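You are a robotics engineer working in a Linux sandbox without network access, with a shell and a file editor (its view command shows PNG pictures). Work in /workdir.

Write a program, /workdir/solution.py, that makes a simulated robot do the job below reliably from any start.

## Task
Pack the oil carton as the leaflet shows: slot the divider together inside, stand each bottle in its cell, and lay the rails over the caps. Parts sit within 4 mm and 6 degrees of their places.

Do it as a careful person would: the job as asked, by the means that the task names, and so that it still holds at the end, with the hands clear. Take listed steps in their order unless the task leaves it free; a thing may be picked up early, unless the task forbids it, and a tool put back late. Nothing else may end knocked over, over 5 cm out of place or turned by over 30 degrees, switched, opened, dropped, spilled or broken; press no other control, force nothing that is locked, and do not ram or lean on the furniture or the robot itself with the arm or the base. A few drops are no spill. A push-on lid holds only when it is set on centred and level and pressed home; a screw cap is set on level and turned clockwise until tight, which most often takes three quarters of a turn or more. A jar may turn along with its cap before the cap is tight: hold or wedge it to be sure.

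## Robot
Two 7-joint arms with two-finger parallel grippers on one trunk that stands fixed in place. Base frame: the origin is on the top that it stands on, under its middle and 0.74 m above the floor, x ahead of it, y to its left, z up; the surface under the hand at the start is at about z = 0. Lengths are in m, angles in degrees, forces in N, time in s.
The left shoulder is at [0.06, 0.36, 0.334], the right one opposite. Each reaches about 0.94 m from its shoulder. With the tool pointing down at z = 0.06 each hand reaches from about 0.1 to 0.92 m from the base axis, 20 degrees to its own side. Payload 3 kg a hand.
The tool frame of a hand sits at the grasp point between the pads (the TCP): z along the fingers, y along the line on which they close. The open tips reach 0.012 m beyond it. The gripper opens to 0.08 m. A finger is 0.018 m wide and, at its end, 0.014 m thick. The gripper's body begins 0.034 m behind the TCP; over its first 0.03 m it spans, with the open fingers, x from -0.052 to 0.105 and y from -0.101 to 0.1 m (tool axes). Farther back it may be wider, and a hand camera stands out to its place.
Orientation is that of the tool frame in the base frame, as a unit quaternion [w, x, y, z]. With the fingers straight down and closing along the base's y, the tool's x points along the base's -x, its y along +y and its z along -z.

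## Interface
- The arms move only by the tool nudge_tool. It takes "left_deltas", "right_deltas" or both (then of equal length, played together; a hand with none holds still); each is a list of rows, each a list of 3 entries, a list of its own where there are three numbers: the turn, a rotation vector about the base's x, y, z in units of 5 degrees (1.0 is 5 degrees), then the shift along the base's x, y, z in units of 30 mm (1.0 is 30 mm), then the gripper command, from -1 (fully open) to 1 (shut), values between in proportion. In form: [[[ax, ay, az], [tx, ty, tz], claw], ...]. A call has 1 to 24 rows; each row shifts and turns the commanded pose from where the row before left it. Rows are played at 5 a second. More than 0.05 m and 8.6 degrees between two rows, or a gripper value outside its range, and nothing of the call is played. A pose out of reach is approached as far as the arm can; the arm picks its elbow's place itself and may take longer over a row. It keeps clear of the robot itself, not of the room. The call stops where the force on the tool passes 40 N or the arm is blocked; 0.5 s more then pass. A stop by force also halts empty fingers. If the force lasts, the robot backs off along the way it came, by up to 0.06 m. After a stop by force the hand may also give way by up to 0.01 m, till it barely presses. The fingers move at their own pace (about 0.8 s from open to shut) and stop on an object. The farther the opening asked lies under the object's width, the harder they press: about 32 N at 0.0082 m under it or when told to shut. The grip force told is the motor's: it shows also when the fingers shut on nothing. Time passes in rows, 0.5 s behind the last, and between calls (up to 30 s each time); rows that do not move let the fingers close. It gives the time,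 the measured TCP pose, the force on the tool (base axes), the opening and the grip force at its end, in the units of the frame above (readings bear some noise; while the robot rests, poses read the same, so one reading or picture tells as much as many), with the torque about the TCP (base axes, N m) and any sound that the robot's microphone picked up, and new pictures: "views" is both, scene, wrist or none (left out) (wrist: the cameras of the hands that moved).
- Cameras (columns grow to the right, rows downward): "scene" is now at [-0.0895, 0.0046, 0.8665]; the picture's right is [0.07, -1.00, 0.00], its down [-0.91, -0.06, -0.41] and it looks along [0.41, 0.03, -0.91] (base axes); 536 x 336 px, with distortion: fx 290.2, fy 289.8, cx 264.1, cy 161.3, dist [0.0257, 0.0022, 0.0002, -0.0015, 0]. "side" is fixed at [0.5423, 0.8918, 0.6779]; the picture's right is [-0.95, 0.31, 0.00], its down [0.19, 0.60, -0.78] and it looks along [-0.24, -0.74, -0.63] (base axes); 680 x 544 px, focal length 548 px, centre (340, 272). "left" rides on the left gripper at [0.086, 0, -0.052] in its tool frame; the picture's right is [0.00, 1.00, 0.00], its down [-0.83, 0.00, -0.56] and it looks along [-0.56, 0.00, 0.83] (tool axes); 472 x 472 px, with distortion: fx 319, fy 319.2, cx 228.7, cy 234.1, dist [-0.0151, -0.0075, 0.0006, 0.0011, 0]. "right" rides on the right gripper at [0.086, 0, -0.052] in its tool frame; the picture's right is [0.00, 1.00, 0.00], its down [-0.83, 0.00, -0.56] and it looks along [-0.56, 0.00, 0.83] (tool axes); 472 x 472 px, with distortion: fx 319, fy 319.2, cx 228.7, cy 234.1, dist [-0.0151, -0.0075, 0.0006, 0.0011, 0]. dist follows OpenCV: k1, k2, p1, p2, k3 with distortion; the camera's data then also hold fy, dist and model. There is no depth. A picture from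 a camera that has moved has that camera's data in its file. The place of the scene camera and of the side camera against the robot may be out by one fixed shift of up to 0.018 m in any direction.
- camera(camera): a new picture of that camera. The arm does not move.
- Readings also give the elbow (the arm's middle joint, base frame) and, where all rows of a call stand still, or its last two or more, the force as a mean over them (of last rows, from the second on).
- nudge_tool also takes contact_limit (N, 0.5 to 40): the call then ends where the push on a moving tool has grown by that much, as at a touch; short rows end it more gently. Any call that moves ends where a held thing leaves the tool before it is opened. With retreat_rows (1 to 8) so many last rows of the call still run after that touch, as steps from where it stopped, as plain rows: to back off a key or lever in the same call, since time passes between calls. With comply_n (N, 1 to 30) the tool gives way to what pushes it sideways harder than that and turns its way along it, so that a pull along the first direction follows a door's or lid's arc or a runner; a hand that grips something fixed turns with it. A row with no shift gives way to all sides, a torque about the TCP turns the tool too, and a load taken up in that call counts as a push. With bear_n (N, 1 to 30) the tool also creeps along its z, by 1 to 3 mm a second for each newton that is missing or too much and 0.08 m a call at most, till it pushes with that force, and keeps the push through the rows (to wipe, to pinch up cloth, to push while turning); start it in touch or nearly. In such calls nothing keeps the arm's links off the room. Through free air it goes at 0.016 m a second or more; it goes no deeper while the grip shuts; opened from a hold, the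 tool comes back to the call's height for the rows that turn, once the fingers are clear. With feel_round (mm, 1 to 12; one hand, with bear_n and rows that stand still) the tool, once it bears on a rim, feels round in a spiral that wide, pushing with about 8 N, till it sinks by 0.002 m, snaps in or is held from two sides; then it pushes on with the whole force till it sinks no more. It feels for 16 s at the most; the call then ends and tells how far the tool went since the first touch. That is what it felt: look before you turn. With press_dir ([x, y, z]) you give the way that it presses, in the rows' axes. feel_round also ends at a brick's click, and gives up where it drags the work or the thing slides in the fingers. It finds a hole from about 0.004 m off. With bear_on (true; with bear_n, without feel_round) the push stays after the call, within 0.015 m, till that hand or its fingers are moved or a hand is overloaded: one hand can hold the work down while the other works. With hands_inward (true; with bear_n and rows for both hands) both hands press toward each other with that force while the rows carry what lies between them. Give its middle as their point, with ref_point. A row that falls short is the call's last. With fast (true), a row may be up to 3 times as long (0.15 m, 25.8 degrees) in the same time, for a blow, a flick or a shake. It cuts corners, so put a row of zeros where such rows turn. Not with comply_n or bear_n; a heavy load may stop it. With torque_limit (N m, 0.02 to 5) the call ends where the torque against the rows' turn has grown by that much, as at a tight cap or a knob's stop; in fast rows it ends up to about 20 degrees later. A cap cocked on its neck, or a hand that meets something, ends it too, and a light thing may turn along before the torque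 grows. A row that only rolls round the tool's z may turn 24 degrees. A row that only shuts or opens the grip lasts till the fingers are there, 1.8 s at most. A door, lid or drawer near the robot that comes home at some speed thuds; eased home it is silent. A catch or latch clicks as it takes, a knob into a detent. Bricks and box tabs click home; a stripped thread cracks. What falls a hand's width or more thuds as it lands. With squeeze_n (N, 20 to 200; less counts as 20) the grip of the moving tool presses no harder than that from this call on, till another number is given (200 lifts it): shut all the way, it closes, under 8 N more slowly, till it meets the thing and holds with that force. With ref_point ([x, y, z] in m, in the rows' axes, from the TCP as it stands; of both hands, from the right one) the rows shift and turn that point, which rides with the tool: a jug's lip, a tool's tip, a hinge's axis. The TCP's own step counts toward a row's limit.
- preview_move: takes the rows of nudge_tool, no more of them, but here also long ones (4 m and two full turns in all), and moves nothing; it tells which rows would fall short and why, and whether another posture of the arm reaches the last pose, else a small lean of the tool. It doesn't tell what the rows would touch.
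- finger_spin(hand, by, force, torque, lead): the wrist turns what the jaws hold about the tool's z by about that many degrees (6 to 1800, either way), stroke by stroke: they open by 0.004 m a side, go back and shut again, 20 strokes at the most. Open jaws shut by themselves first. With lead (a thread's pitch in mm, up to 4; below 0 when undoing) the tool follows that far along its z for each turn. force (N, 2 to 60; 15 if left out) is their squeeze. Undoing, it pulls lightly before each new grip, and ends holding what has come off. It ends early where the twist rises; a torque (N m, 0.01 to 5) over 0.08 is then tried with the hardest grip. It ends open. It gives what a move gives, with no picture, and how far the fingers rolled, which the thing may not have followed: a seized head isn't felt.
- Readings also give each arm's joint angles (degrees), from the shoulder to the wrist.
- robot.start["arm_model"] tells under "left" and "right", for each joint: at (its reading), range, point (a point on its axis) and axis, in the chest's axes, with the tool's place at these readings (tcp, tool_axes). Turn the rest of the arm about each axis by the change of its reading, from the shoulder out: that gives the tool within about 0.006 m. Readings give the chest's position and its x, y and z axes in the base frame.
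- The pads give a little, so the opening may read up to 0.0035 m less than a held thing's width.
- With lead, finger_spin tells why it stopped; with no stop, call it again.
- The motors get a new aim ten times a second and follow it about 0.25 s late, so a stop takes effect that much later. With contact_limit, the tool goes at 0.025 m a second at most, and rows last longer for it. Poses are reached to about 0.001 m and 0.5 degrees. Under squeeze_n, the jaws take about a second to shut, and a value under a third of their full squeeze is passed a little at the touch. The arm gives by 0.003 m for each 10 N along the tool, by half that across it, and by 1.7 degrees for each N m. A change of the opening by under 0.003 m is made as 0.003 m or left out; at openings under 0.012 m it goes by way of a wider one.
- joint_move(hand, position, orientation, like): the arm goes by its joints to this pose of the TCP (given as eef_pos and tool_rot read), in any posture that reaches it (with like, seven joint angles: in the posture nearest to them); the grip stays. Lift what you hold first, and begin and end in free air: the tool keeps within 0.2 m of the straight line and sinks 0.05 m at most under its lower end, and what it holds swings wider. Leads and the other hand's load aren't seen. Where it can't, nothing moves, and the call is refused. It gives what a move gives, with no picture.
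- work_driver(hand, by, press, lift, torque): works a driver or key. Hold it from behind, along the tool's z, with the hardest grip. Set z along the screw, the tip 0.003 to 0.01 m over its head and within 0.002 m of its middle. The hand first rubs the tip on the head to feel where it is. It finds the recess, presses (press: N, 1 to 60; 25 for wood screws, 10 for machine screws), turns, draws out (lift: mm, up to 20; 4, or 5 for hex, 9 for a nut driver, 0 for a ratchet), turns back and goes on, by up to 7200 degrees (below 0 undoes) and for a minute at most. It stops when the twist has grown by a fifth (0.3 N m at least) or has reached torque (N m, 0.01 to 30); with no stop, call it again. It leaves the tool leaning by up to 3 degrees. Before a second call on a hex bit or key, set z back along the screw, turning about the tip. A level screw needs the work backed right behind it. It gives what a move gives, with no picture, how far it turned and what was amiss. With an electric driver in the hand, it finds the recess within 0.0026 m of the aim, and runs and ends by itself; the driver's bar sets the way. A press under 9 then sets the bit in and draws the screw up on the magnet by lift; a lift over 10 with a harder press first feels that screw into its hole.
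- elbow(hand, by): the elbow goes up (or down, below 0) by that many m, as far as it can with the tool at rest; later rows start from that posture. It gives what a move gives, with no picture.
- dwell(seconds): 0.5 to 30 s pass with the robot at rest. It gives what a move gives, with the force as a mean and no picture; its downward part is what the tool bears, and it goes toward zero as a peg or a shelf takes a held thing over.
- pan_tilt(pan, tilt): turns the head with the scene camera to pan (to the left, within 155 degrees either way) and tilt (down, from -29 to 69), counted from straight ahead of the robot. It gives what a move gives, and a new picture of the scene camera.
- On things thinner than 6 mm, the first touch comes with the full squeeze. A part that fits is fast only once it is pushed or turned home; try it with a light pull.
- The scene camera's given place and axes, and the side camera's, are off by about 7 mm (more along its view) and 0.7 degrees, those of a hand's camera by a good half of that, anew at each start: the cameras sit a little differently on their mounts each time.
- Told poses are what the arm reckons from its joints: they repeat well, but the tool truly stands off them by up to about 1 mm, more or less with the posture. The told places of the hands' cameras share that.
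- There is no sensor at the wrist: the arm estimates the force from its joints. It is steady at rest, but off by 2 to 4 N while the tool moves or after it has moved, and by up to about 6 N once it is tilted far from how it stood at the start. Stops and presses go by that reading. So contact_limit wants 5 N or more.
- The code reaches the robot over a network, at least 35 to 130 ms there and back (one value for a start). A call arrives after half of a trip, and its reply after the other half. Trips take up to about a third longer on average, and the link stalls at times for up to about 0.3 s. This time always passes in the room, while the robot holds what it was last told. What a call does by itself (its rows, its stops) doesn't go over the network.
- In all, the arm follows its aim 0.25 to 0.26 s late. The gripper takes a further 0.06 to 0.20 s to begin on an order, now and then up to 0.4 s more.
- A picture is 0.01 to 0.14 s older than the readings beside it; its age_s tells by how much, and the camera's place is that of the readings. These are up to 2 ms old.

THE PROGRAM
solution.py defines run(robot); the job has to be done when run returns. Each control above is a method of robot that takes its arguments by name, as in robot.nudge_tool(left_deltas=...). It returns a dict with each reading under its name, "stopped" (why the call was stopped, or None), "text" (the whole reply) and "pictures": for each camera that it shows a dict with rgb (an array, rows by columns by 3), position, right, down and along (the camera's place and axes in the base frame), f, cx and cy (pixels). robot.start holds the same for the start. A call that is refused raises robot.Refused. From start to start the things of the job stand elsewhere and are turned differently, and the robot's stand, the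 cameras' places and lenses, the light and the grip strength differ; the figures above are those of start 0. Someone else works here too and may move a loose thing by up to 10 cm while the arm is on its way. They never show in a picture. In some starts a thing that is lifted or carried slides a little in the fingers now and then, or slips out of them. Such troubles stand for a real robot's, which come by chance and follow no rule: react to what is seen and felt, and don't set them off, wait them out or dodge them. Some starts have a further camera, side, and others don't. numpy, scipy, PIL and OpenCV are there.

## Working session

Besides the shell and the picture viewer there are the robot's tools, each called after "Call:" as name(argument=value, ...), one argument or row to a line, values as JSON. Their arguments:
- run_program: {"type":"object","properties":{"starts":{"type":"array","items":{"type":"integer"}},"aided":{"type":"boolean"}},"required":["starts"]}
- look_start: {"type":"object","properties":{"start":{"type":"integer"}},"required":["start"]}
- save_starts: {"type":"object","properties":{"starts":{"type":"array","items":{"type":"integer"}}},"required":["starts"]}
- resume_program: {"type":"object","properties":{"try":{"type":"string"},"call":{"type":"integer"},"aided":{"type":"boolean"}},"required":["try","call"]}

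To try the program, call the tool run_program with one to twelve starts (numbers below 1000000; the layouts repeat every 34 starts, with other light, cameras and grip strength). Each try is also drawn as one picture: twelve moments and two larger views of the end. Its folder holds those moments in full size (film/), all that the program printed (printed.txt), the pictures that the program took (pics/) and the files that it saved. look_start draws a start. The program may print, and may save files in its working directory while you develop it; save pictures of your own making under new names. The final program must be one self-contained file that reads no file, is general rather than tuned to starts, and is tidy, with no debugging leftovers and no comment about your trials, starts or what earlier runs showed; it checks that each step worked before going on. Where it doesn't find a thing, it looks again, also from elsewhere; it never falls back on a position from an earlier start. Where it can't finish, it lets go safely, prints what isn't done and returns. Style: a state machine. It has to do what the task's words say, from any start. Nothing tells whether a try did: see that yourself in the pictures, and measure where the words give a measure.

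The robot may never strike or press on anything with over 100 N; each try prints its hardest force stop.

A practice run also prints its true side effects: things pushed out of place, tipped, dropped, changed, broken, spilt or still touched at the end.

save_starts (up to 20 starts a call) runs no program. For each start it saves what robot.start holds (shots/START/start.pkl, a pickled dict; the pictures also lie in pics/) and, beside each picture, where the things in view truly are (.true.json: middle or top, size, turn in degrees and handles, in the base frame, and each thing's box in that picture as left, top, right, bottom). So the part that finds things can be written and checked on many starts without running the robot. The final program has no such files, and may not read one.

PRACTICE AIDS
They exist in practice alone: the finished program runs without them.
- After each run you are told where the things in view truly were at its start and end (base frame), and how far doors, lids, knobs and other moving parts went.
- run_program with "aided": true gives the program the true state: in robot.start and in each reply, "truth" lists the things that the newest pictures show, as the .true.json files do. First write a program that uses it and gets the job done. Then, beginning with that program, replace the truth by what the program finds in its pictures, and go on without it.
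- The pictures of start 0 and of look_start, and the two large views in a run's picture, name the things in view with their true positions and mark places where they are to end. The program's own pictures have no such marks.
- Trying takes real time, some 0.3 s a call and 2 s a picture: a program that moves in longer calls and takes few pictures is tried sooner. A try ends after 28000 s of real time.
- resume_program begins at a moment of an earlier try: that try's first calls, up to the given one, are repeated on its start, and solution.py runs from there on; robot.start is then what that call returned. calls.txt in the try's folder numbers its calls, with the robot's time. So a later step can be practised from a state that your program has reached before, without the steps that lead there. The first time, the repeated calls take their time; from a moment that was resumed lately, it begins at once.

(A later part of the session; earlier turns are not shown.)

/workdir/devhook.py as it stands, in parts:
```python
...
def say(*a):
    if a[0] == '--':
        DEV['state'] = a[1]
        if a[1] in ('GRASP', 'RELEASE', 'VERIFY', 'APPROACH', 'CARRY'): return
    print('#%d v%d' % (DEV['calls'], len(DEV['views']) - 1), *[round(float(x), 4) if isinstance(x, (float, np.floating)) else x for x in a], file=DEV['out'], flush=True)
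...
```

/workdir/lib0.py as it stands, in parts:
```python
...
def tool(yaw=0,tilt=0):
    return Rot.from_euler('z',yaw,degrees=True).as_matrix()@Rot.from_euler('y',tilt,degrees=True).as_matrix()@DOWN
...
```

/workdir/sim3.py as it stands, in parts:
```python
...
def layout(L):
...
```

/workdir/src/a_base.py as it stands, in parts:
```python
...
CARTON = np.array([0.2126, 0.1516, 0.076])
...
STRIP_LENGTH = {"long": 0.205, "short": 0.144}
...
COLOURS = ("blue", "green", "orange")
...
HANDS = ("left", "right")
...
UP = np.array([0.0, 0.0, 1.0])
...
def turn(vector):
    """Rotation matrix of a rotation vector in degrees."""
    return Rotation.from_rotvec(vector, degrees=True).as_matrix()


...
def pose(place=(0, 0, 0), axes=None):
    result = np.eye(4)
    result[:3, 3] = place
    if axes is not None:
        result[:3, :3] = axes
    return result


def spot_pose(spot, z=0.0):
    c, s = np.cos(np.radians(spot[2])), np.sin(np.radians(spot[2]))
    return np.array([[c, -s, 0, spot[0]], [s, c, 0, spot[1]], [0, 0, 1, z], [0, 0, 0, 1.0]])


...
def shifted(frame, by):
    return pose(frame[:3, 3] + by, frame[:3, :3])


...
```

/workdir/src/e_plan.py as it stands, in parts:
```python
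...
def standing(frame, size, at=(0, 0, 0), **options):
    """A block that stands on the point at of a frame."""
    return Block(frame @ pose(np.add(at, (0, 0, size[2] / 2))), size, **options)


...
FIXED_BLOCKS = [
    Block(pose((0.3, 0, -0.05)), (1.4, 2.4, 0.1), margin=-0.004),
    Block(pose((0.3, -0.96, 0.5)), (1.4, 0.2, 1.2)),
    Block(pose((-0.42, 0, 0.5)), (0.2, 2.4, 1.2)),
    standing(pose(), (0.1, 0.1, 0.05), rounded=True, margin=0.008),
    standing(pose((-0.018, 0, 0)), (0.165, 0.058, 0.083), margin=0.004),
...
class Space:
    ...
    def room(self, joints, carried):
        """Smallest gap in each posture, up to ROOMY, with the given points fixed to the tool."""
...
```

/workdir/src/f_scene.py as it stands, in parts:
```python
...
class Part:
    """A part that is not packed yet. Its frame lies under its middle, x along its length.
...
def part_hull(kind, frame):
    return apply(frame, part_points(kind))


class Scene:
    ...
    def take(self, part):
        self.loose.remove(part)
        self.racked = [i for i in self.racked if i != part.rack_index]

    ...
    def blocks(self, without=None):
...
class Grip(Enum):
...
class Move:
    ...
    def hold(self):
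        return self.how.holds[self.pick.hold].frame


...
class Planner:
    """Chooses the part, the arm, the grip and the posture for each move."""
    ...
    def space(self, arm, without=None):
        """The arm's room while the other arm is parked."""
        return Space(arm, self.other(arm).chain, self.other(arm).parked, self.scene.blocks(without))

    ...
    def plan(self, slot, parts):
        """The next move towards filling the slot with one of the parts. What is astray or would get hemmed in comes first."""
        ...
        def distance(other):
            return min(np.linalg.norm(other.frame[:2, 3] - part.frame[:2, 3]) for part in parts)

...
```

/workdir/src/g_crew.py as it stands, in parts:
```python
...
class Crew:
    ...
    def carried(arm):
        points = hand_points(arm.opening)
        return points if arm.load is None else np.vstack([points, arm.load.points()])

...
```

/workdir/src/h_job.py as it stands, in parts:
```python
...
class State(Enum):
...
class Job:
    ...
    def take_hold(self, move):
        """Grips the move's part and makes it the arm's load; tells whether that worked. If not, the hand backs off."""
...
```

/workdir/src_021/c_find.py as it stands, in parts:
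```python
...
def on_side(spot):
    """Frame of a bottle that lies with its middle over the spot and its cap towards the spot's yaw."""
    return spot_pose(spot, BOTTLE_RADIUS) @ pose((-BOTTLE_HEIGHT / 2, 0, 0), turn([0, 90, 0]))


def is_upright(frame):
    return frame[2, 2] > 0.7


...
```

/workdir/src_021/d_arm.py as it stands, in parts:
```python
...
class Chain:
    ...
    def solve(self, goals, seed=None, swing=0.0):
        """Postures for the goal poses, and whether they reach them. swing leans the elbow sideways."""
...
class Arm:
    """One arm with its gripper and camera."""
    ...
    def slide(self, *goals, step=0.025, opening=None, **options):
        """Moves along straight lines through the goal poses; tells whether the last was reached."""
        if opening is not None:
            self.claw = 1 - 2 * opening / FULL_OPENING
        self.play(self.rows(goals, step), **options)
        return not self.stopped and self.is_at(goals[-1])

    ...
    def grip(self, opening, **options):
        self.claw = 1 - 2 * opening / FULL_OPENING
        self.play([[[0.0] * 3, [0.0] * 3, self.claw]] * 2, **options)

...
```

```bash
cd /workdir && cat src/c_find.py
```

```text
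# ---------------------------------------------------------------- finding the parts

# How far a part may shift (x, y, z) and turn (about x, y, z) from where it is expected.
STANDING = (0.01, 0.01, 0, 0, 0, 0)
LYING = (0.02, 0.02, 0, 0, 0, 8)
PERCHED = (0.005, 0.005, 0.004, 3, 4, 3)
SHIFTED = (0.003, 0.0004, 0.003, 0, 0, 0)
SLID = (0.003, 0.0004, 0.003, 0.3, 5, 0.4)
SWUNG = (0, 0.0004, 0, 0.3, 5, 0.4)

# How far, in pixels, edges are sought in the rounds of a fit.
NEAR = (4, 2, 2)
FAR = (14, 8, 4, 2, 2)


def ring(radius, z, count=24):
    angles = np.linspace(0, 2 * np.pi, count, endpoint=False)
    return np.stack([radius * np.cos(angles), radius * np.sin(angles), np.full(count, z)], -1)


def box_corners(size):
    return lattice((-size[0] / 2, size[0] / 2), (-size[1] / 2, size[1] / 2), (0, size[2]))


def bottle_hull():
    return np.vstack([ring(BOTTLE_RADIUS, 0), ring(BOTTLE_RADIUS, BOTTLE_SHOULDER), ring(CAP_RADIUS, BOTTLE_HEIGHT)])


def arc(radius, z, angles, way):
    """Points and tangents on a level circle; way is 1 for anticlockwise and -1 for clockwise."""
    c, s = np.cos(angles), np.sin(angles)
    return np.stack([radius * c, radius * s, z + 0 * c], -1), way * np.stack([-s, c, 0 * c], -1)


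def joined(*curves):
    return tuple(np.vstack(part) for part in zip(*curves))


def grazing(radius, eye):
    """The bearing of the point eye from the z axis, and how far round a cylinder it sees to either side."""
    return np.arctan2(eye[1], eye[0]), np.arccos(min(1.0, radius / np.hypot(*eye[:2])))


def flanks(radius, bottom, top, eye):
    """The two straight sides of a cylinder's silhouette."""
    facing, graze = grazing(radius, eye)
    left, right = (radius * np.array([np.cos(facing + a), np.sin(facing + a)]) for a in (-graze, graze))
    return segments([((*left, top), (*left, bottom)), ((*right, bottom), (*right, top))], 0.003, 0.003)


def cap_outline(eye):
    """Silhouette of the cap of a bottle that stands at the origin, seen from the point eye."""
    facing, graze = grazing(CAP_RADIUS, eye)
    angles = np.linspace(-np.pi, np.pi, 40, endpoint=False)
    top, bottom = BOTTLE_HEIGHT - 0.0006, BOTTLE_HEIGHT - CAP_HEIGHT + 0.0003
    rims = [arc(CAP_RADIUS - 0.0003, z, facing + angles[(np.abs(angles) < graze) == near], np.sign(eye[2] - z))
            for z, near in ((bottom, eye[2] > bottom), (top, eye[2] < top))]
    return joined(*rims) if graze < 1.2 else joined(*rims, flanks(CAP_RADIUS, bottom, top, eye))


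def body_outlines(view, tint, eye, pixels):
    """A bottle's body: the edges of its white label and its flanks or, from steeply above, its shoulder."""
    facing = np.arctan2(eye[1], eye[0]) + np.linspace(-0.9, 0.9, 16)
    out = np.hypot(*eye[:2]) / BOTTLE_RADIUS
    if out < 1.8:
        yield Outline(view, tint, *arc(BOTTLE_RADIUS, BOTTLE_SHOULDER * (out < 1.1), facing, 1), pixels, 0.015)
        return
    yield Outline(view, view.whiteness, *joined(*(arc(BOTTLE_RADIUS, z, facing, way) for z, way in zip(LABEL, (1, -1)))), pixels)
    if out > 4:
        bands = (0, LABEL[0]), (LABEL[1], BOTTLE_SHOULDER)
        yield Outline(view, tint, *joined(*(flanks(BOTTLE_RADIUS, *band, eye) for band in bands)), pixels, 0.015, tolerance=1.5)


def rail_outline(width):
    corners = np.array([(1, 1, 2), (-1, 1, 2), (-1, -1, 2), (1, -1, 2)]) * (RAIL[0], width, RAIL[2]) / 2
    lines = list(zip(corners, np.roll(corners, -1, 0)))
    return joined(segments(lines[0::2], 0.006, 0.004), segments(lines[1::2], 0.002, 0.004))


def fit_part(views, kind, frame, spread, radii, held=False):
    """Fits the frame of a bottle or a rail. A held one shifts and turns in the tool's axes.

    A bottle is fitted by its cap, and by its body too where it may have turned or is seen from the side.
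    """
    pivot = views[0].tool if held else frame if kind == "rail" else pose(frame[:3, 3])
    local = inverse(pivot) @ frame
    loose = np.flatnonzero(spread)
    tints = [view.tint("card" if kind == "rail" else kind) for view in views]

    def frame_at(x):
        move = np.zeros(6)
        move[loose] = x
        return pivot @ pose(move[:3], turn(move[3:])) @ local

    def outlines(x):
        for view, tint in zip(views, tints):
            def pixels(at, points, view=view):
                return view.project(apply(frame_at(at), points))
            eye = apply(inverse(frame_at(x)), view.camera[:3, 3])
            if kind == "rail":
                yield Outline(view, tint, *rail_outline(view.opening + PAD_GIVE if held else RAIL[1]), pixels, 0.025, tolerance=2.3)
            else:
                bottle = [Outline(view, tint, *cap_outline(eye), pixels, 0.025)]
                if any(spread[3:]) or eye[2] - BOTTLE_HEIGHT < 0.5 * np.hypot(*eye[:2]):
                    bottle += body_outlines(view, tint, eye, pixels)
                tolerance = max(1.0, 0.0005 * view.focal[0] / np.linalg.norm(eye - BOTTLE_HEIGHT * UP))
                yield from (replace(outline, tolerance=tolerance * outline.tolerance) for outline in bottle)

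    fit = fit_outlines(outlines, np.zeros(len(loose)), np.array(spread)[loose], radii)
    return replace(fit, x=frame_at(fit.x))


def on_side(spot):
    """Frame of a bottle that lies with its middle over the spot and its cap towards the spot's yaw."""
    return spot_pose(spot, BOTTLE_RADIUS) @ pose((-BOTTLE_HEIGHT / 2, 0, 0), turn([0, 90, 0]))


def is_upright(frame):
    return frame[2, 2] > 0.7


def fit_bottle(view, colour, frame):
    """Frame and score of a bottle that stands or lies near the given frame."""
    spread = STANDING if is_upright(frame) else LYING
    fit = max((fit_part([view], colour, frame, spread, radii) for radii in (NEAR, FAR)), key=lambda fit: fit.support)
    return fit.x, fit.support


def bare_share(view, frame, end=0.093):
    """The share of the top of a rail at the frame, as far along it as end, that does not show even card."""
    points = apply(frame, lattice(np.linspace(-0.093, end, 32), (-0.008, 0.008), (RAIL[2],)))
    tints = sample(view.tint("card"), view.project(points))[view.sees(points)]
    return np.mean(np.abs(tints - np.median(tints)) > 0.5 * np.median(tints)) if len(tints) > 12 else 1


def fit_rail(view, frame, spread):
    """Frame and score of a rail that lies near the given frame or some way off along it."""
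    def scored(along, radii):
        fit = fit_part([view], "rail", frame @ pose((along, 0, 0)), spread, radii)
        return fit.x, fit.support - 3 * bare_share(view, fit.x) - 0.1 * (along != 0)

    found = [scored(0, NEAR), scored(0, FAR)]
    if max(score for _, score in found) < 0.9:
        found += [scored(side * along, FAR) for along in np.arange(0.008, 0.09, 0.008) for side in (-1, 1)]
    return max(found, key=lambda item: item[1])


def fit_held(view, kind, in_hand, spread, search=False):
    """Frame in the tool and score of a held bottle or rail. With search, it may have slid and turned far."""
    def fit_from(frame, radii=(10, 5, 3, 2)):
        return fit_part([view], kind, frame, spread, radii, held=True)

    def score(fit):
        pads = apply(inverse(fit.x), view.tool[:3, 3])[0]
        return fit.support - (2 * bare_share(view, fit.x, max(pads - 0.01, -0.08)) if kind == "rail" else 0)

    fits = [fit_from(view.tool @ in_hand, radii) for radii in ((3, 2, 2), FAR)]
    if search and max(map(score, fits)) < 0.85:
        fits += [fit_from(view.tool @ pose((0, 0, depth), turn([0, pitch, 0])) @ in_hand)
                 for depth, pitch in lattice((0, 0.006), range(-30, 31, 6))]
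    near = len(fits)
    if search and kind == "rail" and max(map(score, fits)) < 0.85:
        in_line = max(fits, key=lambda fit: fit.support).x
        fits += [fit_from(in_line @ pose((along, 0, 0))) for along in np.arange(-0.015, 0.09, 0.003)]
    merits = [score(fit) * min(1, fit.seen.mean() / max(fits[0].seen.mean(), 0.1)) - 0.06 * (i > 0) - 0.08 * (i >= near) for i, fit in enumerate(fits)]
    best = fits[np.argmax(merits)]
    return inverse(view.tool) @ best.x, score(best)


def find_bottles(views, plan, z=0.0):
    """Upright bottles that stand at height z, as (colour, frame), the surest first."""
    radius = np.hypot(*plan.kernel(0.017))
    disc, rim = radius < 0.0095, (radius > 0.0125) & (radius < 0.016)
    found = []
    for colour in COLOURS:
        total, count = np.zeros((2,) + plan.x.shape)
        for view in views:
            top, shown = plan.lay(view, view.tint(colour), z + BOTTLE_HEIGHT)
            shoulder, _ = plan.lay(view, view.tint(colour), z + BOTTLE_SHOULDER + 0.005)
            score = np.minimum(plan.mean(top, disc) - 0.5 * np.maximum(plan.mean(top, rim), 0), 5 * plan.mean(shoulder, disc))
            shown = plan.mean(shown, radius < 0.013) > 0.99
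            total, count = total + score * shown, count + shown
        score = total / np.maximum(count, 1)
        for at in plan.peaks(score, 0.4, 0.03, 6):
            place = np.array([plan.x[at], plan.y[at]])
            seeing = [view for view in views if view.sees(np.r_[place, z + BOTTLE_HEIGHT])] or views
            fits = [fit_part([view], colour, pose((*place, z)), STANDING, NEAR) for view in seeing]
            frames = [fit.x for fit in fits if fit.support > 0.6]
            if len(frames) >= len(fits) / 2:
                found.append((score[at] + len(frames) / len(fits), colour, np.mean(frames, axis=0)))
    return [item[1:] for item in sorted(found, key=lambda item: -item[0])]


def best_turned(plan, yaws, score_at, floor, apart, most):
    """Spots at which a template scores best, over the given yaws."""
    best, best_yaw = np.full(plan.x.shape, -np.inf), np.zeros(plan.x.shape)
    for yaw in yaws:
        score = score_at(yaw)
        best_yaw[score > best] = yaw
        best = np.maximum(best, score)
    return [(np.array([plan.x[at], plan.y[at], best_yaw[at]]), best[at]) for at in plan.peaks(best, floor, apart, most)]


def blend(plan, views, feature, z):
    """Mean of a feature over the views at height z, and where any of them shows the grid."""
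    laid = [plan.lay(view, feature(view), z) for view in views]
    count = sum(shown.astype(np.float32) for _, shown in laid)
    return sum(values * shown for values, shown in laid) / np.maximum(count, 1), count > 0


def inside(u, v, length, width):
    return (np.abs(u) < length / 2) & (np.abs(v) < width / 2)


def find_fallen(views, plan):
    """Bottles that lie on their side, as (colour, frame)."""
    found = []
    for colour in COLOURS:
        tinted, _ = blend(plan, views, lambda view: np.clip(view.tint(colour) / 0.15, 0, 1), BOTTLE_RADIUS)

        def score_at(yaw):
            u, v = plan.kernel(0.07, yaw)
            up = u + BOTTLE_HEIGHT / 2
            bottle = inside(u, v, BOTTLE_HEIGHT, 2 * np.where(up < BOTTLE_SHOULDER, BOTTLE_RADIUS, CAP_RADIUS))
            label = bottle & (up > LABEL[0]) & (up < LABEL[1])
            halo = inside(u, v, BOTTLE_HEIGHT + 0.024, 0.06) & ~bottle
            return plan.mean(tinted, bottle & ~label) - plan.mean(tinted, halo | label)

        for spot, score in best_turned(plan, range(0, 360, 12), score_at, 0.4, 0.05, 20):
            frame = on_side(spot)
            seeing = [view for view in views if view.sees(apply(frame, bottle_hull())).mean() > 0.7]
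            fit = fit_part(seeing, colour, frame, LYING, (6, 4, 2, 2)) if seeing else None
            say('fallen', colour, spot * MM, round(score, 2), len(seeing), fit and round(fit.support, 2))  #D
            if fit is not None and fit.support > 0.7:
                found.append((colour, fit.x))
    return found


def find_carton(views, plan):
    """The carton's spot: the best fit of its outline among the large brown or dark patches; or None."""
    spots = []
    for feature in (View.brown, View.solid):
        patches, shown = blend(plan, views, feature, CARTON[2] * 0.8)
        patches = np.where(shown, patches, 0.5)

        def score_at(yaw):
            u, v = plan.kernel(0.16, yaw)
            body = inside(u, v, *CARTON[:2])
            return plan.mean(patches, body) - plan.mean(patches, inside(u, v, *CARTON[:2] + 0.04) & ~body)

        spots += [spot for spot, _ in best_turned(plan, range(0, 180, 5), score_at, 0.25, 0.03, 4)]
    found = []
    for spot in spots:
        seeing = [view for view in views if view.sees(apply(spot_pose(spot), box_corners(CARTON))).mean() > 0.45]
        if seeing:
            spot = fit_carton(seeing, spot, (24, 16, 10, 6, 3), (0.03, 0.03, 10)).x
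            found.append((spot, np.mean([fit_carton([view], spot).support for view in seeing])))
    spot, support = max(found, key=lambda item: item[1], default=(None, 0))
    say('find_carton', spot, round(support, 2))  #D
    return spot if support > 0.45 else None


def cleared(view, image, hulls):
    """The image with nothing left where the convex bodies show."""
    mask = np.ones_like(image)
    for hull in hulls:
        view.hide(hull, mask)
    return image * mask


def find_rails(views, plan, known):
    """Frames of rails that lie on the table, away from the known things' hulls, the surest first."""
    card, shown = blend(plan, views, lambda v: cleared(v, np.clip(v.tint("card") / 0.6, 0, 1) * v.brown(), known), RAIL[2])
    card = np.where(shown, card, 0.5)

    def score_at(yaw):
        u, v = plan.kernel(0.115, yaw)
        top = inside(u, v, *RAIL[:2] - 0.003)
        halo = inside(u, v, *RAIL[:2] + 0.03) & ~inside(u, v, *RAIL[:2] + 0.008)
        return plan.mean(card, top) - plan.mean(card, halo)

    found = []
    for spot, score in best_turned(plan, range(0, 180, 3), score_at, 0.5, 0.04, 12):
        seeing = [view for view in views if view.sees(apply(spot_pose(spot), box_corners(RAIL))).mean() > 0.45]
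        if seeing and not any(inside(*apply(inverse(frame), (*spot[:2], 0))[:2], *RAIL[:2] + 0.01) for frame in found):
            fit = fit_part(seeing, "rail", spot_pose(spot), LYING, (10, 6, 3, 2))
            if score + fit.support > 1.35:
                found.append(fit.x)
    return found


def find_rack(views, plan, known):
    """Rough spot of the rack: brown strips beside grey ones, away from the known things' hulls."""
    brown, _ = blend(plan, views, lambda view: cleared(view, view.brown(), known), 0.04)
    solid, _ = blend(plan, views, lambda view: cleared(view, view.solid(), known), 0.04)

    def score_at(yaw):
        u, v = plan.kernel(0.17, yaw)
        long, short = inside(u, v - 0.052, 0.205, 0.05), inside(u, v + 0.03, 0.144, 0.1)
        halo = inside(u, v, 0.25, 0.21) & ~inside(u, v - 0.052, 0.215, 0.07) & ~inside(u, v, 0.16, 0.18)
        return np.minimum(plan.mean(brown, long), plan.mean(solid, short)) - plan.mean(solid, halo)

    found = best_turned(plan, range(-180, 180, 6), score_at, 0.4, 0.1, 1)
    return found[0][0] if found else None


def flute_scores(view, kind, frames, reach, masked=True):
    """How well the flutes on a strip's top edge match the picture.

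    The flutes are a wave with a crest at the strip's middle. Rows of the result belong to
    the frames, columns to lengthwise shifts of up to reach.
    """
    n, r = round(STRIP_LENGTH[kind] / 2 / FLUTE_STEP), round(reach / FLUTE_STEP)
    period = round(FLUTE_PITCH[kind] / FLUTE_STEP) | 1
    x = np.arange(-n - r - period, n + r + period + 1) * FLUTE_STEP
    crests = frames[:, :3] @ (*FLUTE_CREST, STRIP_HEIGHT, 1)
    pixels = view.project(crests[:, None] + x[:, None] * frames[:, None, :3, 0])
    light = sample(view.log_light, pixels)
    seen = np.float32(cv2.blur(sample(view.free if masked else np.ones_like(view.free), pixels), (period, 1)) > 0.99)
    ripple = cv2.blur(light - cv2.blur(light, (period, 1)), (3, 1)) * seen
    ripple /= np.sqrt(cv2.blur(ripple ** 2, (period, 1)) + 0.08 ** 2)
    x = np.arange(-n, n + 1) * FLUTE_STEP
    fluted = np.float32([np.abs(x[:, None] - [at for at, z in SLOTS[kind] if z]).min(1, initial=1) > 0.005])
    wave = fluted * np.float32(np.cos(2 * np.pi * x / FLUTE_PITCH[kind]))
    score = 2 * cv2.filter2D(ripple, -1, wave) - 0.4 * cv2.filter2D(seen, -1, fluted)
    return score[:, n + period:-n - period] / fluted.sum()


def moved_frames(frame, moves):
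    """The strip's frame after moves (lengthwise, sideways, up, pitch, yaw) about the middle of its top edge."""
    steps = np.tile(np.eye(4), (len(moves), 1, 1))
    steps[:, :3, :3] = turn(np.c_[np.zeros(len(moves)), moves[:, 3:]])
    steps[:, :3, 3] = moves[:, :3] + STRIP_HEIGHT * (UP - steps[:, :3, 2])
    return frame @ steps


def fit_strip(view, kind, frame, reach, masked=True):
    """The strip's frame within reach (lengthwise, sideways, up, pitch, yaw) of the given one, and its score."""
    steps = np.array([0.0007, 0.001, 0.8, 0.5])
    counts = np.ceil(np.array(reach[1:]) / steps)
    move = np.zeros(4)
    for _ in range(5):
        moves = move + lattice(*(np.arange(-c, c + 1) for c in counts)) * steps
        frames = moved_frames(frame, np.insert(moves, 0, 0, axis=1))
        scores = flute_scores(view, kind, frames, reach[0], masked)
        rows, best = np.arange(len(moves)), scores[:, 1:-1].argmax(1) + 1
        shift, rise = summit(*(scores[rows, best + k] for k in (-1, 0, 1)))
        i = (scores[rows, best] + rise).argmax()
        move, counts, steps = moves[i], np.minimum(counts, 2), steps / 2
    return frames[i] @ pose(((best[i] + shift[i] - scores.shape[1] // 2) * FLUTE_STEP, 0, 0)), scores[i, best[i]] + rise[i]


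def track_strip(reference, start, view, kind, guess):
    """A held strip's frame in the tool, and the match, by comparing its top edge with how it showed at start."""
    x = np.arange(-STRIP_LENGTH[kind] / 2 - 0.001, STRIP_LENGTH[kind] / 2 + 0.001, FLUTE_STEP)
    edge = np.stack(np.broadcast_arrays(x, np.array([[-0.0008], [0.0], [0.0008]]), STRIP_HEIGHT), -1)

    def ripples(seen_by, frames):
        pixels = seen_by.project(edge.reshape(-1, 3) @ frames[:, :3, :3].swapaxes(1, 2) + frames[:, None, :3, 3],
                                 camera_mount(seen_by.eye.error)).reshape(-1, len(x), 2)
        light = sample(seen_by.log_light, pixels)
        seen = cv2.blur(sample(np.ones_like(seen_by.log_light), pixels), (15, 1)) > 0.99
        return ((light - cv2.blur(light, (15, 1))) * seen).reshape(len(frames), -1), seen.reshape(len(frames), -1)

    template, known = ripples(reference, start[None])
    kept = known.reshape(3, -1).any(0)
    x, edge, template = x[kept], edge[:, kept], template.reshape(3, -1)[:, kept].ravel()

    def best_of(moves):
        frames = moved_frames(guess, np.insert(moves, (1, 3), 0, axis=1))
        values, seen = ripples(view, frames)
        match = values @ template / np.sqrt((values ** 2).sum(1) * ((seen + 0.2 * ~seen) @ template ** 2) + 1e-9)
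        return moves[match.argmax()], frames[match.argmax()], match.max()

    def from_flute(flute):
        steps = np.array([FLUTE_PITCH[kind] / 7, 0.0015, 1.5])
        move, _, _ = best_of(lattice(7 * flute + np.arange(-3, 4), range(-6, 7), range(-8, 9)) * steps)
        for halving in range(1, 7):
            move, frame, match = best_of(move + lattice(range(-2, 3), range(-3, 4), range(-3, 4)) * steps / 2 ** halving)
        return frame, match - 0.05 * abs(flute)

    return max(map(from_flute, (0, -1, 1)), key=lambda found: found[1])


def summit(before, peak, after):
    """Place and extra height of the top of the parabola through three values."""
    slope = (after - before) / 2
    place = np.clip(-slope / np.minimum(before - 2 * peak + after, -1e-9), -1, 1)
    return place, slope * place / 2


def rack_frame(spot, index):
    return spot_pose(spot, RACK_TOP - STRIP_HEIGHT) @ pose((0, (index - 2) * RACK_PITCH, 0))


def fit_rack(view, spot, indices, reach=0.04, turn_reach=14):
    """The rack's spot from the strips that stand in it, and how clearly they show."""
    step = 0.0007
    r, pitch = round(reach / step), round(RACK_PITCH / step)
    best = (-np.inf, spot)
    for yaw in spot[2] + np.arange(-turn_reach, turn_reach + 0.1, 0.7):
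        total = 0
        for kind in {RACK_ORDER[i] for i in indices}:
            rows = [(i - 2) * pitch for i in indices if RACK_ORDER[i] == kind]
            frames = np.tile(rack_frame((*spot[:2], yaw), 2), (max(rows) - min(rows) + 2 * r + 1, 1, 1))
            frames[:, :3, 3] += np.arange(min(rows) - r, max(rows) + r + 1)[:, None] * step * frames[0, :3, 1]
            scores = flute_scores(view, kind, frames, reach)
            total = total + sum(scores[row - min(rows):][:2 * r + 1] for row in rows) / len(indices)
        j, i = np.unravel_index(total.argmax(), total.shape)
        if total[j, i] > best[0]:
            centre = apply(spot_pose((*spot[:2], yaw)), ((i - total.shape[1] // 2) * FLUTE_STEP, (j - r) * step, 0))
            best = (total[j, i], np.r_[centre[:2], yaw])
    return best[1], best[0]


def leaflet_frame(spot):
    """Frame at the middle of the leaflet's foot: x up its face, z out of it."""
    return spot_pose(spot, LEAFLET_FOOT) @ pose(axes=turn([0, -LEAFLET_LEAN, 0]))


def find_leaflet(views):
    """Fit of the spot of the leaflet's foot: roughly by its three by three brown drawings, then by its outline."""
    plan = Plan((0.40, -0.45), (0.62, 0.45), 0.008)
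    feet = np.stack([plan.x, plan.y, 0 * plan.x], -1)[..., None, :]
    browns = [cv2.blur(view.brown(), (15, 15)) for view in views]
    rows, columns = (0.047, 0.132, 0.215), (-0.135, 0, 0.135)
    gaps = list(itertools.product(rows, (-0.2, -0.068, 0.068, 0.2))) + list(itertools.product((0.002, 0.095), columns))

    def brownness(yaw, places):
        points = feet + apply(leaflet_frame((0, 0, yaw)), [(u, y, 0) for u, y in places])
        total = count = 0
        for view, brown in zip(views, browns):
            pixels = view.project(points)
            shown = sample(view.free, pixels)
            total, count = total + (sample(brown, pixels) * shown).sum(-1), count + shown.sum(-1)
        return total / (count + 2)

    def score_at(yaw):
        return brownness(yaw, itertools.product(rows, columns)) - brownness(yaw, gaps)

    corners = np.array([(1, 0.5, 0), (0, 0.5, 0), (0, -0.5, 0), (1, -0.5, 0)]) * (*LEAFLET, 0)
    edges = segments(list(zip(corners, np.roll(corners, -1, 0))), 0.012, 0.01)
    outlines = [Outline(view, view.tint("paper"), *edges, lambda at, points, v=view: v.project(apply(leaflet_frame(at), points)),
                        0.015, tolerance=2.5) for view in views]
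    fits = [fit_outlines(lambda _: outlines, spot, (0.03, 0.03, 6), (14, 8, 4, 3, 2))
            for spot, _ in best_turned(plan, range(-20, 21, 4), score_at, -1, 0.06, 4)]
    return max(fits, key=lambda fit: fit.support)


def find_wall(views, leaflet):
    """How far ahead the wall stands, from the shadow line along its foot on both sides of the leaflet."""
    plan = Plan((0.62, -0.7), (0.80, 0.7), 0.002)
    total = count = 0
    for view in views:
        light, shown = plan.lay(view, view.log_light, 0)
        shown = shown[:, 4:] & shown[:, :-4] & (np.abs(plan.y[:, 4:] - leaflet[1]) > 0.3)
        total, count = total + (np.clip(light[:, 4:] - light[:, :-4], -0.2, 0.2) * shown).sum(0), count + shown.sum(0)
    rise = total / (count + 50)
    return plan.x[0, rise.argmax()] if rise.max() > 0.05 else NEAREST_WALL
```

```bash
cd /workdir && cat sim3.py; cat t26.py; cat dev.py; cat build.py; cat ev.py; cat lg.sh; cat p.py | head -20; cat ed.py
```

```text
# offline planning on a layout: bottles/rails/carton/rack from the saved survey runs: python sim3.py [noise_seed] LAYOUT...
from dev import *
import time,os
H=[(t,a) for t in (10,0,20,28,34,-12,45) for a in (15,0,35,55,75,-20,-50,-75)]
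def layout(L):
    c='/workdir/lay%d.pkl'%L
    if os.path.exists(c): return pickle.load(open(c,'rb'))
    for f in sorted(glob.glob('/workdir/runs/*/dev.pkl'),reverse=True):
        run,s=map(int,f.split('/')[-2].split('_start')[:2])
        if s%34==L:
            V,D=load2(run,s)
            if 'scene' not in D['keep']: continue
            K=dict(D['keep']['scene'][0]); vs=[V[i] for i in range(6)]
            K['leaflet']=find_leaflet(vs).x; K['wall']=find_wall(vs,K['leaflet'])
            K['loose']=[x for x in K['loose'] if x[0]!='rail']+[('rail',f) for f in find_rails(vs,Plan(*TABLE,0.003),[apply(spot_pose(K['carton']),box_corners(CARTON))])]
            pickle.dump(K,open(c,'wb')); return K
def simulate(L,K):
    class R: start=st(L)
    arms=[Arm(R,h) for h in HANDS]; sc=Scene(); sc.leaflet=K['leaflet']; sc.carton=K['carton']; sc.rack=K['rack']; sc.wall=K['wall']
    sc.loose=[Part(k,f) for k,f in K['loose'] if k not in STRIP_LENGTH]+[Part(RACK_ORDER[i],rack_frame(sc.rack,i),i) for i in range(5)]
    pl=Planner(arms,sc); out=[]; t0=time.time()
    for a in arms: a.joints=a.parked
    for slot in sc.slots:
        while not slot.filled:
            parts=[p for p in sc.loose if p.kind==slot.kind]
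            m=pl.plan(slot,parts) if parts else None
            if m is None: out.append('NONE:%s%s'%(slot.kind,[p.frame[:2,3] for p in parts])); slot.filled=True; break
            if m.cost>9 or not m.slot: out.append('%s%s%.0f%s%s'%(m.part.kind[0],m.arm.name[0].upper(),m.cost,H[m.pick.hold] if m.part.kind=='rail' else '','' if m.slot else '>(%.2f %.2f)'%(*m.goal[:2,3],)))
            m.arm.joints=m.pick.joints; o=arms[m.arm is arms[0]]; o.joints=o.parked
            if m.slot: slot.filled=True; sc.loose.remove(m.part)
            else: m.part.frame=m.goal; m.part.set_aside=True
    print(L,'%.0fs'%(time.time()-t0),' '.join(out),flush=True)
if __name__=='__main__':
    for L in map(int,sys.argv[1:]):
        K=layout(L)
        if K is None: print(L,'no survey')
        else: simulate(L,K)
import dev,time
from dev import *
K={}
dev.keep=lambda n,x:K.__setitem__(n,x)
def case(run,s):
    V,D=load2(run,s); I=[i for i,m in enumerate(D['views']) if m['state']=='RUMMAGE'][:5]; m=D['views'][I[0]]; k=D['keep']['scene'][-1]
    sc=Scene(); sc.carton,sc.rack,sc.leaflet,sc.wall=k['carton'],k['rack'],k['leaflet'],k['wall']; sc.loose=[Part(*p) for p in k['loose']]
    for sl,fl in zip(sc.slots,m['filled']): sl.filled=fl
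    return [V[i] for i in I],sc,m['kind'],np.array(D['keep']['target'][0]),m
def plate(kind,f):
    h=STRIP_LENGTH[kind]/2; c=np.array([(h,0,0),(h,0,STRIP_HEIGHT),(-h,0,STRIP_HEIGHT),(-h,0,0)])
    return apply(f,segments(list(zip(c,np.roll(c,-1,0)))+[((x,0,z),(x,0,0.031)) for x,z in SLOTS[kind]],0.006)[0])
if __name__=='__main__':
  ims=[]
  for s in map(int,sys.argv[2:]):
    views,sc,kind,target,m=case(21,s); t=time.time()
    t1=time.time()
    f,score=find_stray(sc.edge_maps(views),kind,target,0.22); c=apply(f,(0,0,0.031))
    T=min((x for v in views for x in tlist(v.m,kind)),key=lambda x:np.linalg.norm(c-x['centre']))
    print(s,kind,round(score,3),'err',(c-T['centre'])*1000,'tilt',round(np.degrees(np.arccos(f[2,2]))),T['tilt'],'others',round(max([x[1] for x in K['strays'] if np.linalg.norm(apply(x[0],(0,0,0.031))-c)>0.006],default=0),2),round(time.time()-t1,1),flush=True)
    for v in views[:2]:
        im=draw(v,plate(kind,f),k=1); im=cv2.resize(im[80:380,86:386],(230,230),interpolation=cv2.INTER_AREA); cv2.putText(im,str(s),(3,16),0,0.6,(255,0,0),2); ims.append(im)
  save(sys.argv[1],tile(ims,6))
import glob, sys, pickle, numpy as np, cv2
from util import st,tr,bright,save
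np.set_printoptions(precision=2,suppress=True,linewidth=200)
exec(compile(''.join(open(f).read() for f in sorted(glob.glob('/workdir/src/*.py'))),'built','exec'))
open('/workdir/built','w').write(''.join(open(f).read() for f in sorted(glob.glob('/workdir/src/*.py'))))
def say(*a): pass
def keep(*a): pass
S=(35,37,38,40,43,45,46,58,62,63,66,67)
def qR(q): return Rotation.from_quat([q[1],q[2],q[3],q[0]]).as_matrix()
try: EY=pickle.load(open('/workdir/eyes.pkl','rb'))
except Exception: EY={}
def load(run,cal=True):
    L=pickle.load(open(run+'/log.pkl','rb')); eyes={h:Eye() for h in HANDS}; V={h:{} for h in HANDS}
    for h in HANDS:
        if cal and (run,h) in EY: eyes[h].error,eyes[h].white=EY[run,h]
    for n,h,r,l in L:
        V[h][n]=View(r['pictures'][h],eyes[h],pose(l[h+'_eef_pos'],qR(l[h+'_tool_rot'])),l[h+'_opening'])
        if n=='s1': eyes[h].white=np.median(r['pictures'][h]['rgb'][60:300].reshape(-1,3),0)
    return V,eyes
def truth(s,name): return [np.r_[t['centre'][:2],t.get('yaw',0)] for t in tr(s%34) if name in t['name']]
def draw(view,pts,im=None,k=2,col=(255,0,0)):
    if im is None: im=cv2.resize(bright(view.raw),None,fx=k,fy=k,interpolation=cv2.INTER_CUBIC)
    for p in view.project(np.array(pts)): cv2.circle(im,tuple(np.int32(np.round((p+.5)*k-.5))),1,col,-1)
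    return im
MM=np.array([1000,1000,1])
from PIL import Image
def run_of(n,s=None):
    return sorted(glob.glob('/workdir/runs/%03d_start%s'%(n,'*' if s is None else s)))[0]
def load2(n,s=None):
    run=run_of(n,s); D=pickle.load(open(run+'/dev.pkl','rb')); eyes={h:Eye(*D['eyes'][h]) for h in HANDS}
    files=sorted((f for f in glob.glob(run+'/pics/*.png') if '/000_' not in f and f.endswith(('left.png','right.png'))),key=lambda f:int(f.split('/')[-1].split('_')[0]))
    files=files[len(files)-len(D['views']):]
    class Lazy:
        def __len__(_): return len(D['views'])
        def __getitem__(_,i):
            m=D['views'][i]; pic=dict(m['pic']); pic['rgb']=np.array(Image.open(files[i]).convert('RGB'))
            v=View(pic,eyes[m['hand']],m['tool'],m['opening']); v.m=m; return v
    return Lazy(),D
def tile(ims,n=3):
    ims=list(ims); h=max(i.shape[0] for i in ims); w=max(i.shape[1] for i in ims)
    ims=[np.pad(i,((0,h-i.shape[0]),(0,w-i.shape[1]),(0,0))) for i in ims]
    while len(ims)%n: ims.append(np.zeros_like(ims[0]))
    return np.vstack([np.hstack(ims[i:i+n]) for i in range(0,len(ims),n)])
def tlist(m,name=''):
    t=m['truth']; t=t['things'] if isinstance(t,dict) else t
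    return [x for x in t or [] if name in x['name']]
def rim(spot,n=40,inset=0,z=None):
    c=np.array([(1,1),(-1,1),(-1,-1),(1,-1)])*(CARTON[:2]/2-inset); z=CARTON[2] if z is None else z
    return apply(spot_pose(spot),segments([((*a,z),(*b,z)) for a,b in zip(c,np.roll(c,-1,0))],0.012)[0])
import glob,sys,re
s=''.join(open(f).read() for f in sorted(glob.glob('/workdir/src/*.py')))
if sys.argv[1]=='final':
    s=''.join(l for l in s.splitlines(True) if not l.rstrip().endswith('#D'))
    s=re.sub(r'\n{4,}','\n\n\n',s)
else:
    s+=open('/workdir/devhook.py').read()+''.join('\n'+a+'\n' for a in sys.argv[2:])
compile(s,'solution.py','exec'); open('/workdir/solution.py','w').write(s)
# compact event list of a run: python ev.py RUN [START...]
import sys,glob,re
for f in sorted(glob.glob('/workdir/runs/%03d_start*/out.txt'%int(sys.argv[1]))):
    s=f.split('start')[1].split('/')[0]
    if sys.argv[2:] and s not in sys.argv[2:]: continue
    out=[]; kind=''; prev=''
    for l in open(f):
        w=l.split(); tag=w[1] if len(w)>1 else ''; t=' '.join(w[2:]); e=None
        nums=[float(x) for x in re.findall(r'-?\d+\.\d*',t)]
        if t.startswith('plan'): kind=w[3]; e=('aside:'+kind) if not t.endswith('slot') else None
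        elif t.startswith('held') and (nums[0]<0.7 or max(map(abs,nums[1:7]))>1.2): e='held:%s%s'%(kind,[nums[0],nums[1],nums[3],nums[5]])
        elif t.startswith('sight') and (nums[0]<0.6 or max(map(abs,nums[1:3]))>4): e='sight:%s%s'%(w[3],nums[:3])
        elif t.startswith('NOTE') and 'stopped' in t: e='stop(%s %s)'%(kind,'touch' if 'as much as was asked' in t else t[5:110])
        elif t.startswith('route') and 'None' in t: e='noroute'
        elif t.startswith(('LOST','BADLY','NO PLAN','REFUSED','CRASH')): e=t[:70]+(' '+kind if 'BADLY' in t else '')
        elif t in ('-- SURVEY','-- PUT_BACK') and tag!='v-1': e=t[3:]
        elif t.startswith('survey') and not any('survey' in o for o in out): e='survey:'+w[-1]
        if e and e!=prev: out.append(tag+':'+e)
        if e: prev=e
    print(s,' '.join(out)[:int(1500 if not sys.argv[2:] else 5000)]); print()
#!/bin/bash
# lg.sh RUN START V0 V1
awk -v a=$3 -v b=$4 '{v=substr($2,2)+0; if(v>=a&&v<=b) print}' runs/$(printf %03d $1)_start$2/out.txt | cut -c1-${5:-200}
from ed import *
rep('f_scene.py','''    grip: Grip = Grip.PROPER

''','''    rolls: tuple = (0,)  # turns about its top edge that the closing fingers may give a strip
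    grip: Grip = Grip.PROPER

''')
between('f_scene.py','''def off_centre(kind):''','''def across(kind):''','''def righting(kind):
    """The proper holds of a strip, also off its middle, for one that leans and is righted by the closing fingers."""
    how = handling(kind)
    holds = [Hold(shifted(hold.frame, (along, 0, 0)), hold.cost + 60 * abs(along))
             for hold in how.holds for along in (0, -0.03, 0.03, -0.06, 0.06)]
    return replace(how, holds=holds, rolls=(0, -14, 14, -28, 28))


''')
rep('f_scene.py','[(seat, 0)], off_centre)','[(seat, 0)], righting)')
rep('f_scene.py','''takes a fallen strip off its middle, or across''','''rights a fallen strip, or takes it across''')
rep('f_scene.py','''        return options(self.space(arm, part), how, part.frame, how.frames(), opening, swings=swings, slant=slant)
''','''        space, edge, found = self.space(arm, part), pose((STRIP_HEIGHT - 0.008) * UP), []
import os
def path(f): return next(p for p in ('/workdir/src/'+f,'/workdir/'+f) if os.path.exists(p))
def rep(f,a,b,n=1):
    f=path(f); s=open(f).read()
    assert s.count(a)>=1 and (n==0 or s.count(a)==n),(f,s.count(a),a[:60])
    open(f,'w').write(s.replace(a,b))
def between(f,a,b,new):
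    f=path(f); s=open(f).read(); i=s.index(a); j=s.index(b,i+1) if b else len(s)
    open(f,'w').write(s[:i]+new+s[j:])
```

```bash
cd /workdir && cat > sim4.py <<'EOF'
# offline: a bottle topples near where it stood; is there a plan?  python sim4.py LAYOUT...
from sim3 import *
for L in map(int,sys.argv[1:]):
    rng=np.random.default_rng(L)
    K=layout(L); out=[]
    class R: start=st(L)
    arms=[Arm(R,h) for h in HANDS]
    for a in arms: a.joints=a.parked
    for trial in range(3):
        sc=Scene(); sc.leaflet=K['leaflet']; sc.carton=K['carton']; sc.rack=K['rack']; sc.wall=K['wall']; sc.racked=[]
        sc.loose=[Part(k,f) for k,f in K['loose'] if k not in STRIP_LENGTH]
        n=5+rng.integers(12)
        for s in sc.slots[:n]:
            s.filled=True
            if s.kind in COLOURS: sc.loose.remove(next(p for p in sc.loose if p.kind==s.kind))
        slot=sc.slots[n]; g=next(p for p in sc.loose if p.kind==slot.kind); blocks=FIXED_BLOCKS[1:]+sc.blocks(g)+[standing(spot_pose(sc.carton),CARTON)]
        for _ in range(200):
            a=rng.uniform(0,360); spot=np.r_[g.frame[:2,3]+rng.uniform(0.03,0.1)*np.array([np.cos(np.radians(a)),np.sin(np.radians(a))]),a+rng.normal()*30]
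            f=on_side(spot)
            if all(b.distance(part_hull(g.kind,f)).min()>0 for b in blocks): break
        g.frame=f; pl=Planner(arms,sc); t=time.time(); seq=[]
        for _ in range(4):
            m=pl.plan(slot,[g])
            if m is None: seq.append('NONE%s'%spot); break
            tilt=round(np.degrees(np.arccos(np.clip(-m.hold[2,2],-1,1)))*np.sign(-m.hold[0,2]))
            seq.append('%s%s%s%.0f/%d%s'%('*' if m.part is g else m.part.kind[0],m.arm.name[0].upper(),'' if m.how.grip is Grip.PROPER else m.how.grip.name,m.cost,tilt,'!' if m.slot else ''))
            if m.part is g and (m.slot or is_upright(m.goal)): break
            if m.slot: break
            m.part.frame=m.goal; m.part.set_aside=True
        out.append(' '.join(seq)+' (%.0fs)'%(time.time()-t))
    print(L,' | '.join(out),flush=True)
EOF
export OMP_NUM_THREADS=1
(timeout 560 python sim4.py 0 2 4 6 8 10 12 14 16 > s0.txt 2>&1 &) ; timeout 560 python sim4.py 18 20 22 24 26 28 30 32 > s1.txt 2>&1; sleep 5; cat s0.txt s1.txt
```

```text
0 *L22/-60 (16s) | *L20/90 (15s) | *LACROSS17/-90 *L19/90 (53s)
2 *LACROSS8/70 (24s) | oR3/10 gR4/10 *LPRESS5/-90 *RACROSS15/110 (113s) | *LACROSS10/70 (58s)
4 *LACROSS24/130 *RACROSS14/110 *R20/75! (74s) | *L14/60 (18s) | *LACROSS12/70 (45s)
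6 *L16/75 (18s) | *R13/60 (15s) | *R14/-40! (17s)
18 *R16/60 (17s) | *LACROSS16/90 *L12/-40! (51s) | *LACROSS9/70 (28s)
20 *LACROSS22/130 *R13/60 (47s) | *RACROSS15/70 (25s) | *RACROSS18/-90 *L11/60! (48s)
22 *R27/90 (10s) | *LPRESS3/-90 *LACROSS17/-90 *R15/75 (66s) | *LACROSS17/110 *L22/-60! (32s)
24 NONE[  0.4    0.1  140.25] (53s) | oR3/10 gR3/10 gL4/10 oR7/30 (121s) | *R22/-50 (13s)
```

```bash
cd /workdir && cat s0.txt s1.txt | cut -c1-200 | tail -n 12; pkill -f sim4.py; cat > topple1.py <<'EOF'
def preset(job):
    rng = np.random.default_rng(int(job.arms[0].tool[0, 3] * 1e5))
    for s in job.scene.slots[:5]: s.filled = True
    skip = int(rng.integers(0, 3)) * 4
    job.scene.slots[5:17] = job.scene.slots[5 + skip:17] + job.scene.slots[5:5 + skip]
    todo = {0, 1}
    def choose():
        if sum(s.filled for s in job.scene.slots) >= 7 and not any(p.fallen for p in job.scene.loose): return State.FINISH
        return Job.choose(job)
    def grasp():
        n = sum(s.filled for s in job.scene.slots) - 5
        move, arm = job.move, job.move.arm
        if n not in todo or move.part.fallen or move.part.slot is not None: return Job.grasp(job)
        if not job.take_hold(move): return State.SURVEY
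        todo.discard(n); job.scene.take(move.part)
        arm.slide(shifted(arm.tool, 0.03 * UP))
        for a in rng.permutation([-42, 42]).tolist() + [-30, 30]:
            goal = arm.tool @ pose(axes=turn([0, a, 0]))
            q, ok = arm.chain.solve(goal[None], arm.joints[None])
            if ok[0] and job.crew.space(arm).room(q, job.crew.carried(arm))[0] > 0:
                arm.slide(goal); break
        arm.grip(0.06); arm.grip(0.06)
        say('TOPPLED', a)
        return State.LOST
    job.choose, job.grasp = choose, grasp
EOF
python build.py dev "$(cat topple1.py)"
```

```text
0 *L22/-60 (16s) | *L20/90 (15s) | *LACROSS17/-90 *L19/90 (53s)
2 *LACROSS8/70 (24s) | oR3/10 gR4/10 *LPRESS5/-90 *RACROSS15/110 (113s) | *LACROSS10/70 (58s)
4 *LACROSS24/130 *RACROSS14/110 *R20/75! (74s) | *L14/60 (18s) | *LACROSS12/70 (45s)
6 *L16/75 (18s) | *R13/60 (15s) | *R14/-40! (17s)
18 *R16/60 (17s) | *LACROSS16/90 *L12/-40! (51s) | *LACROSS9/70 (28s)
20 *LACROSS22/130 *R13/60 (47s) | *RACROSS15/70 (25s) | *RACROSS18/-90 *L11/60! (48s)
22 *R27/90 (10s) | *LPRESS3/-90 *LACROSS17/-90 *R15/75 (66s) | *LACROSS17/110 *L22/-60! (32s)
24 NONE[  0.4    0.1  140.25] (53s) | oR3/10 gR3/10 gL4/10 oR7/30 (121s) | *R22/-50 (13s)
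```

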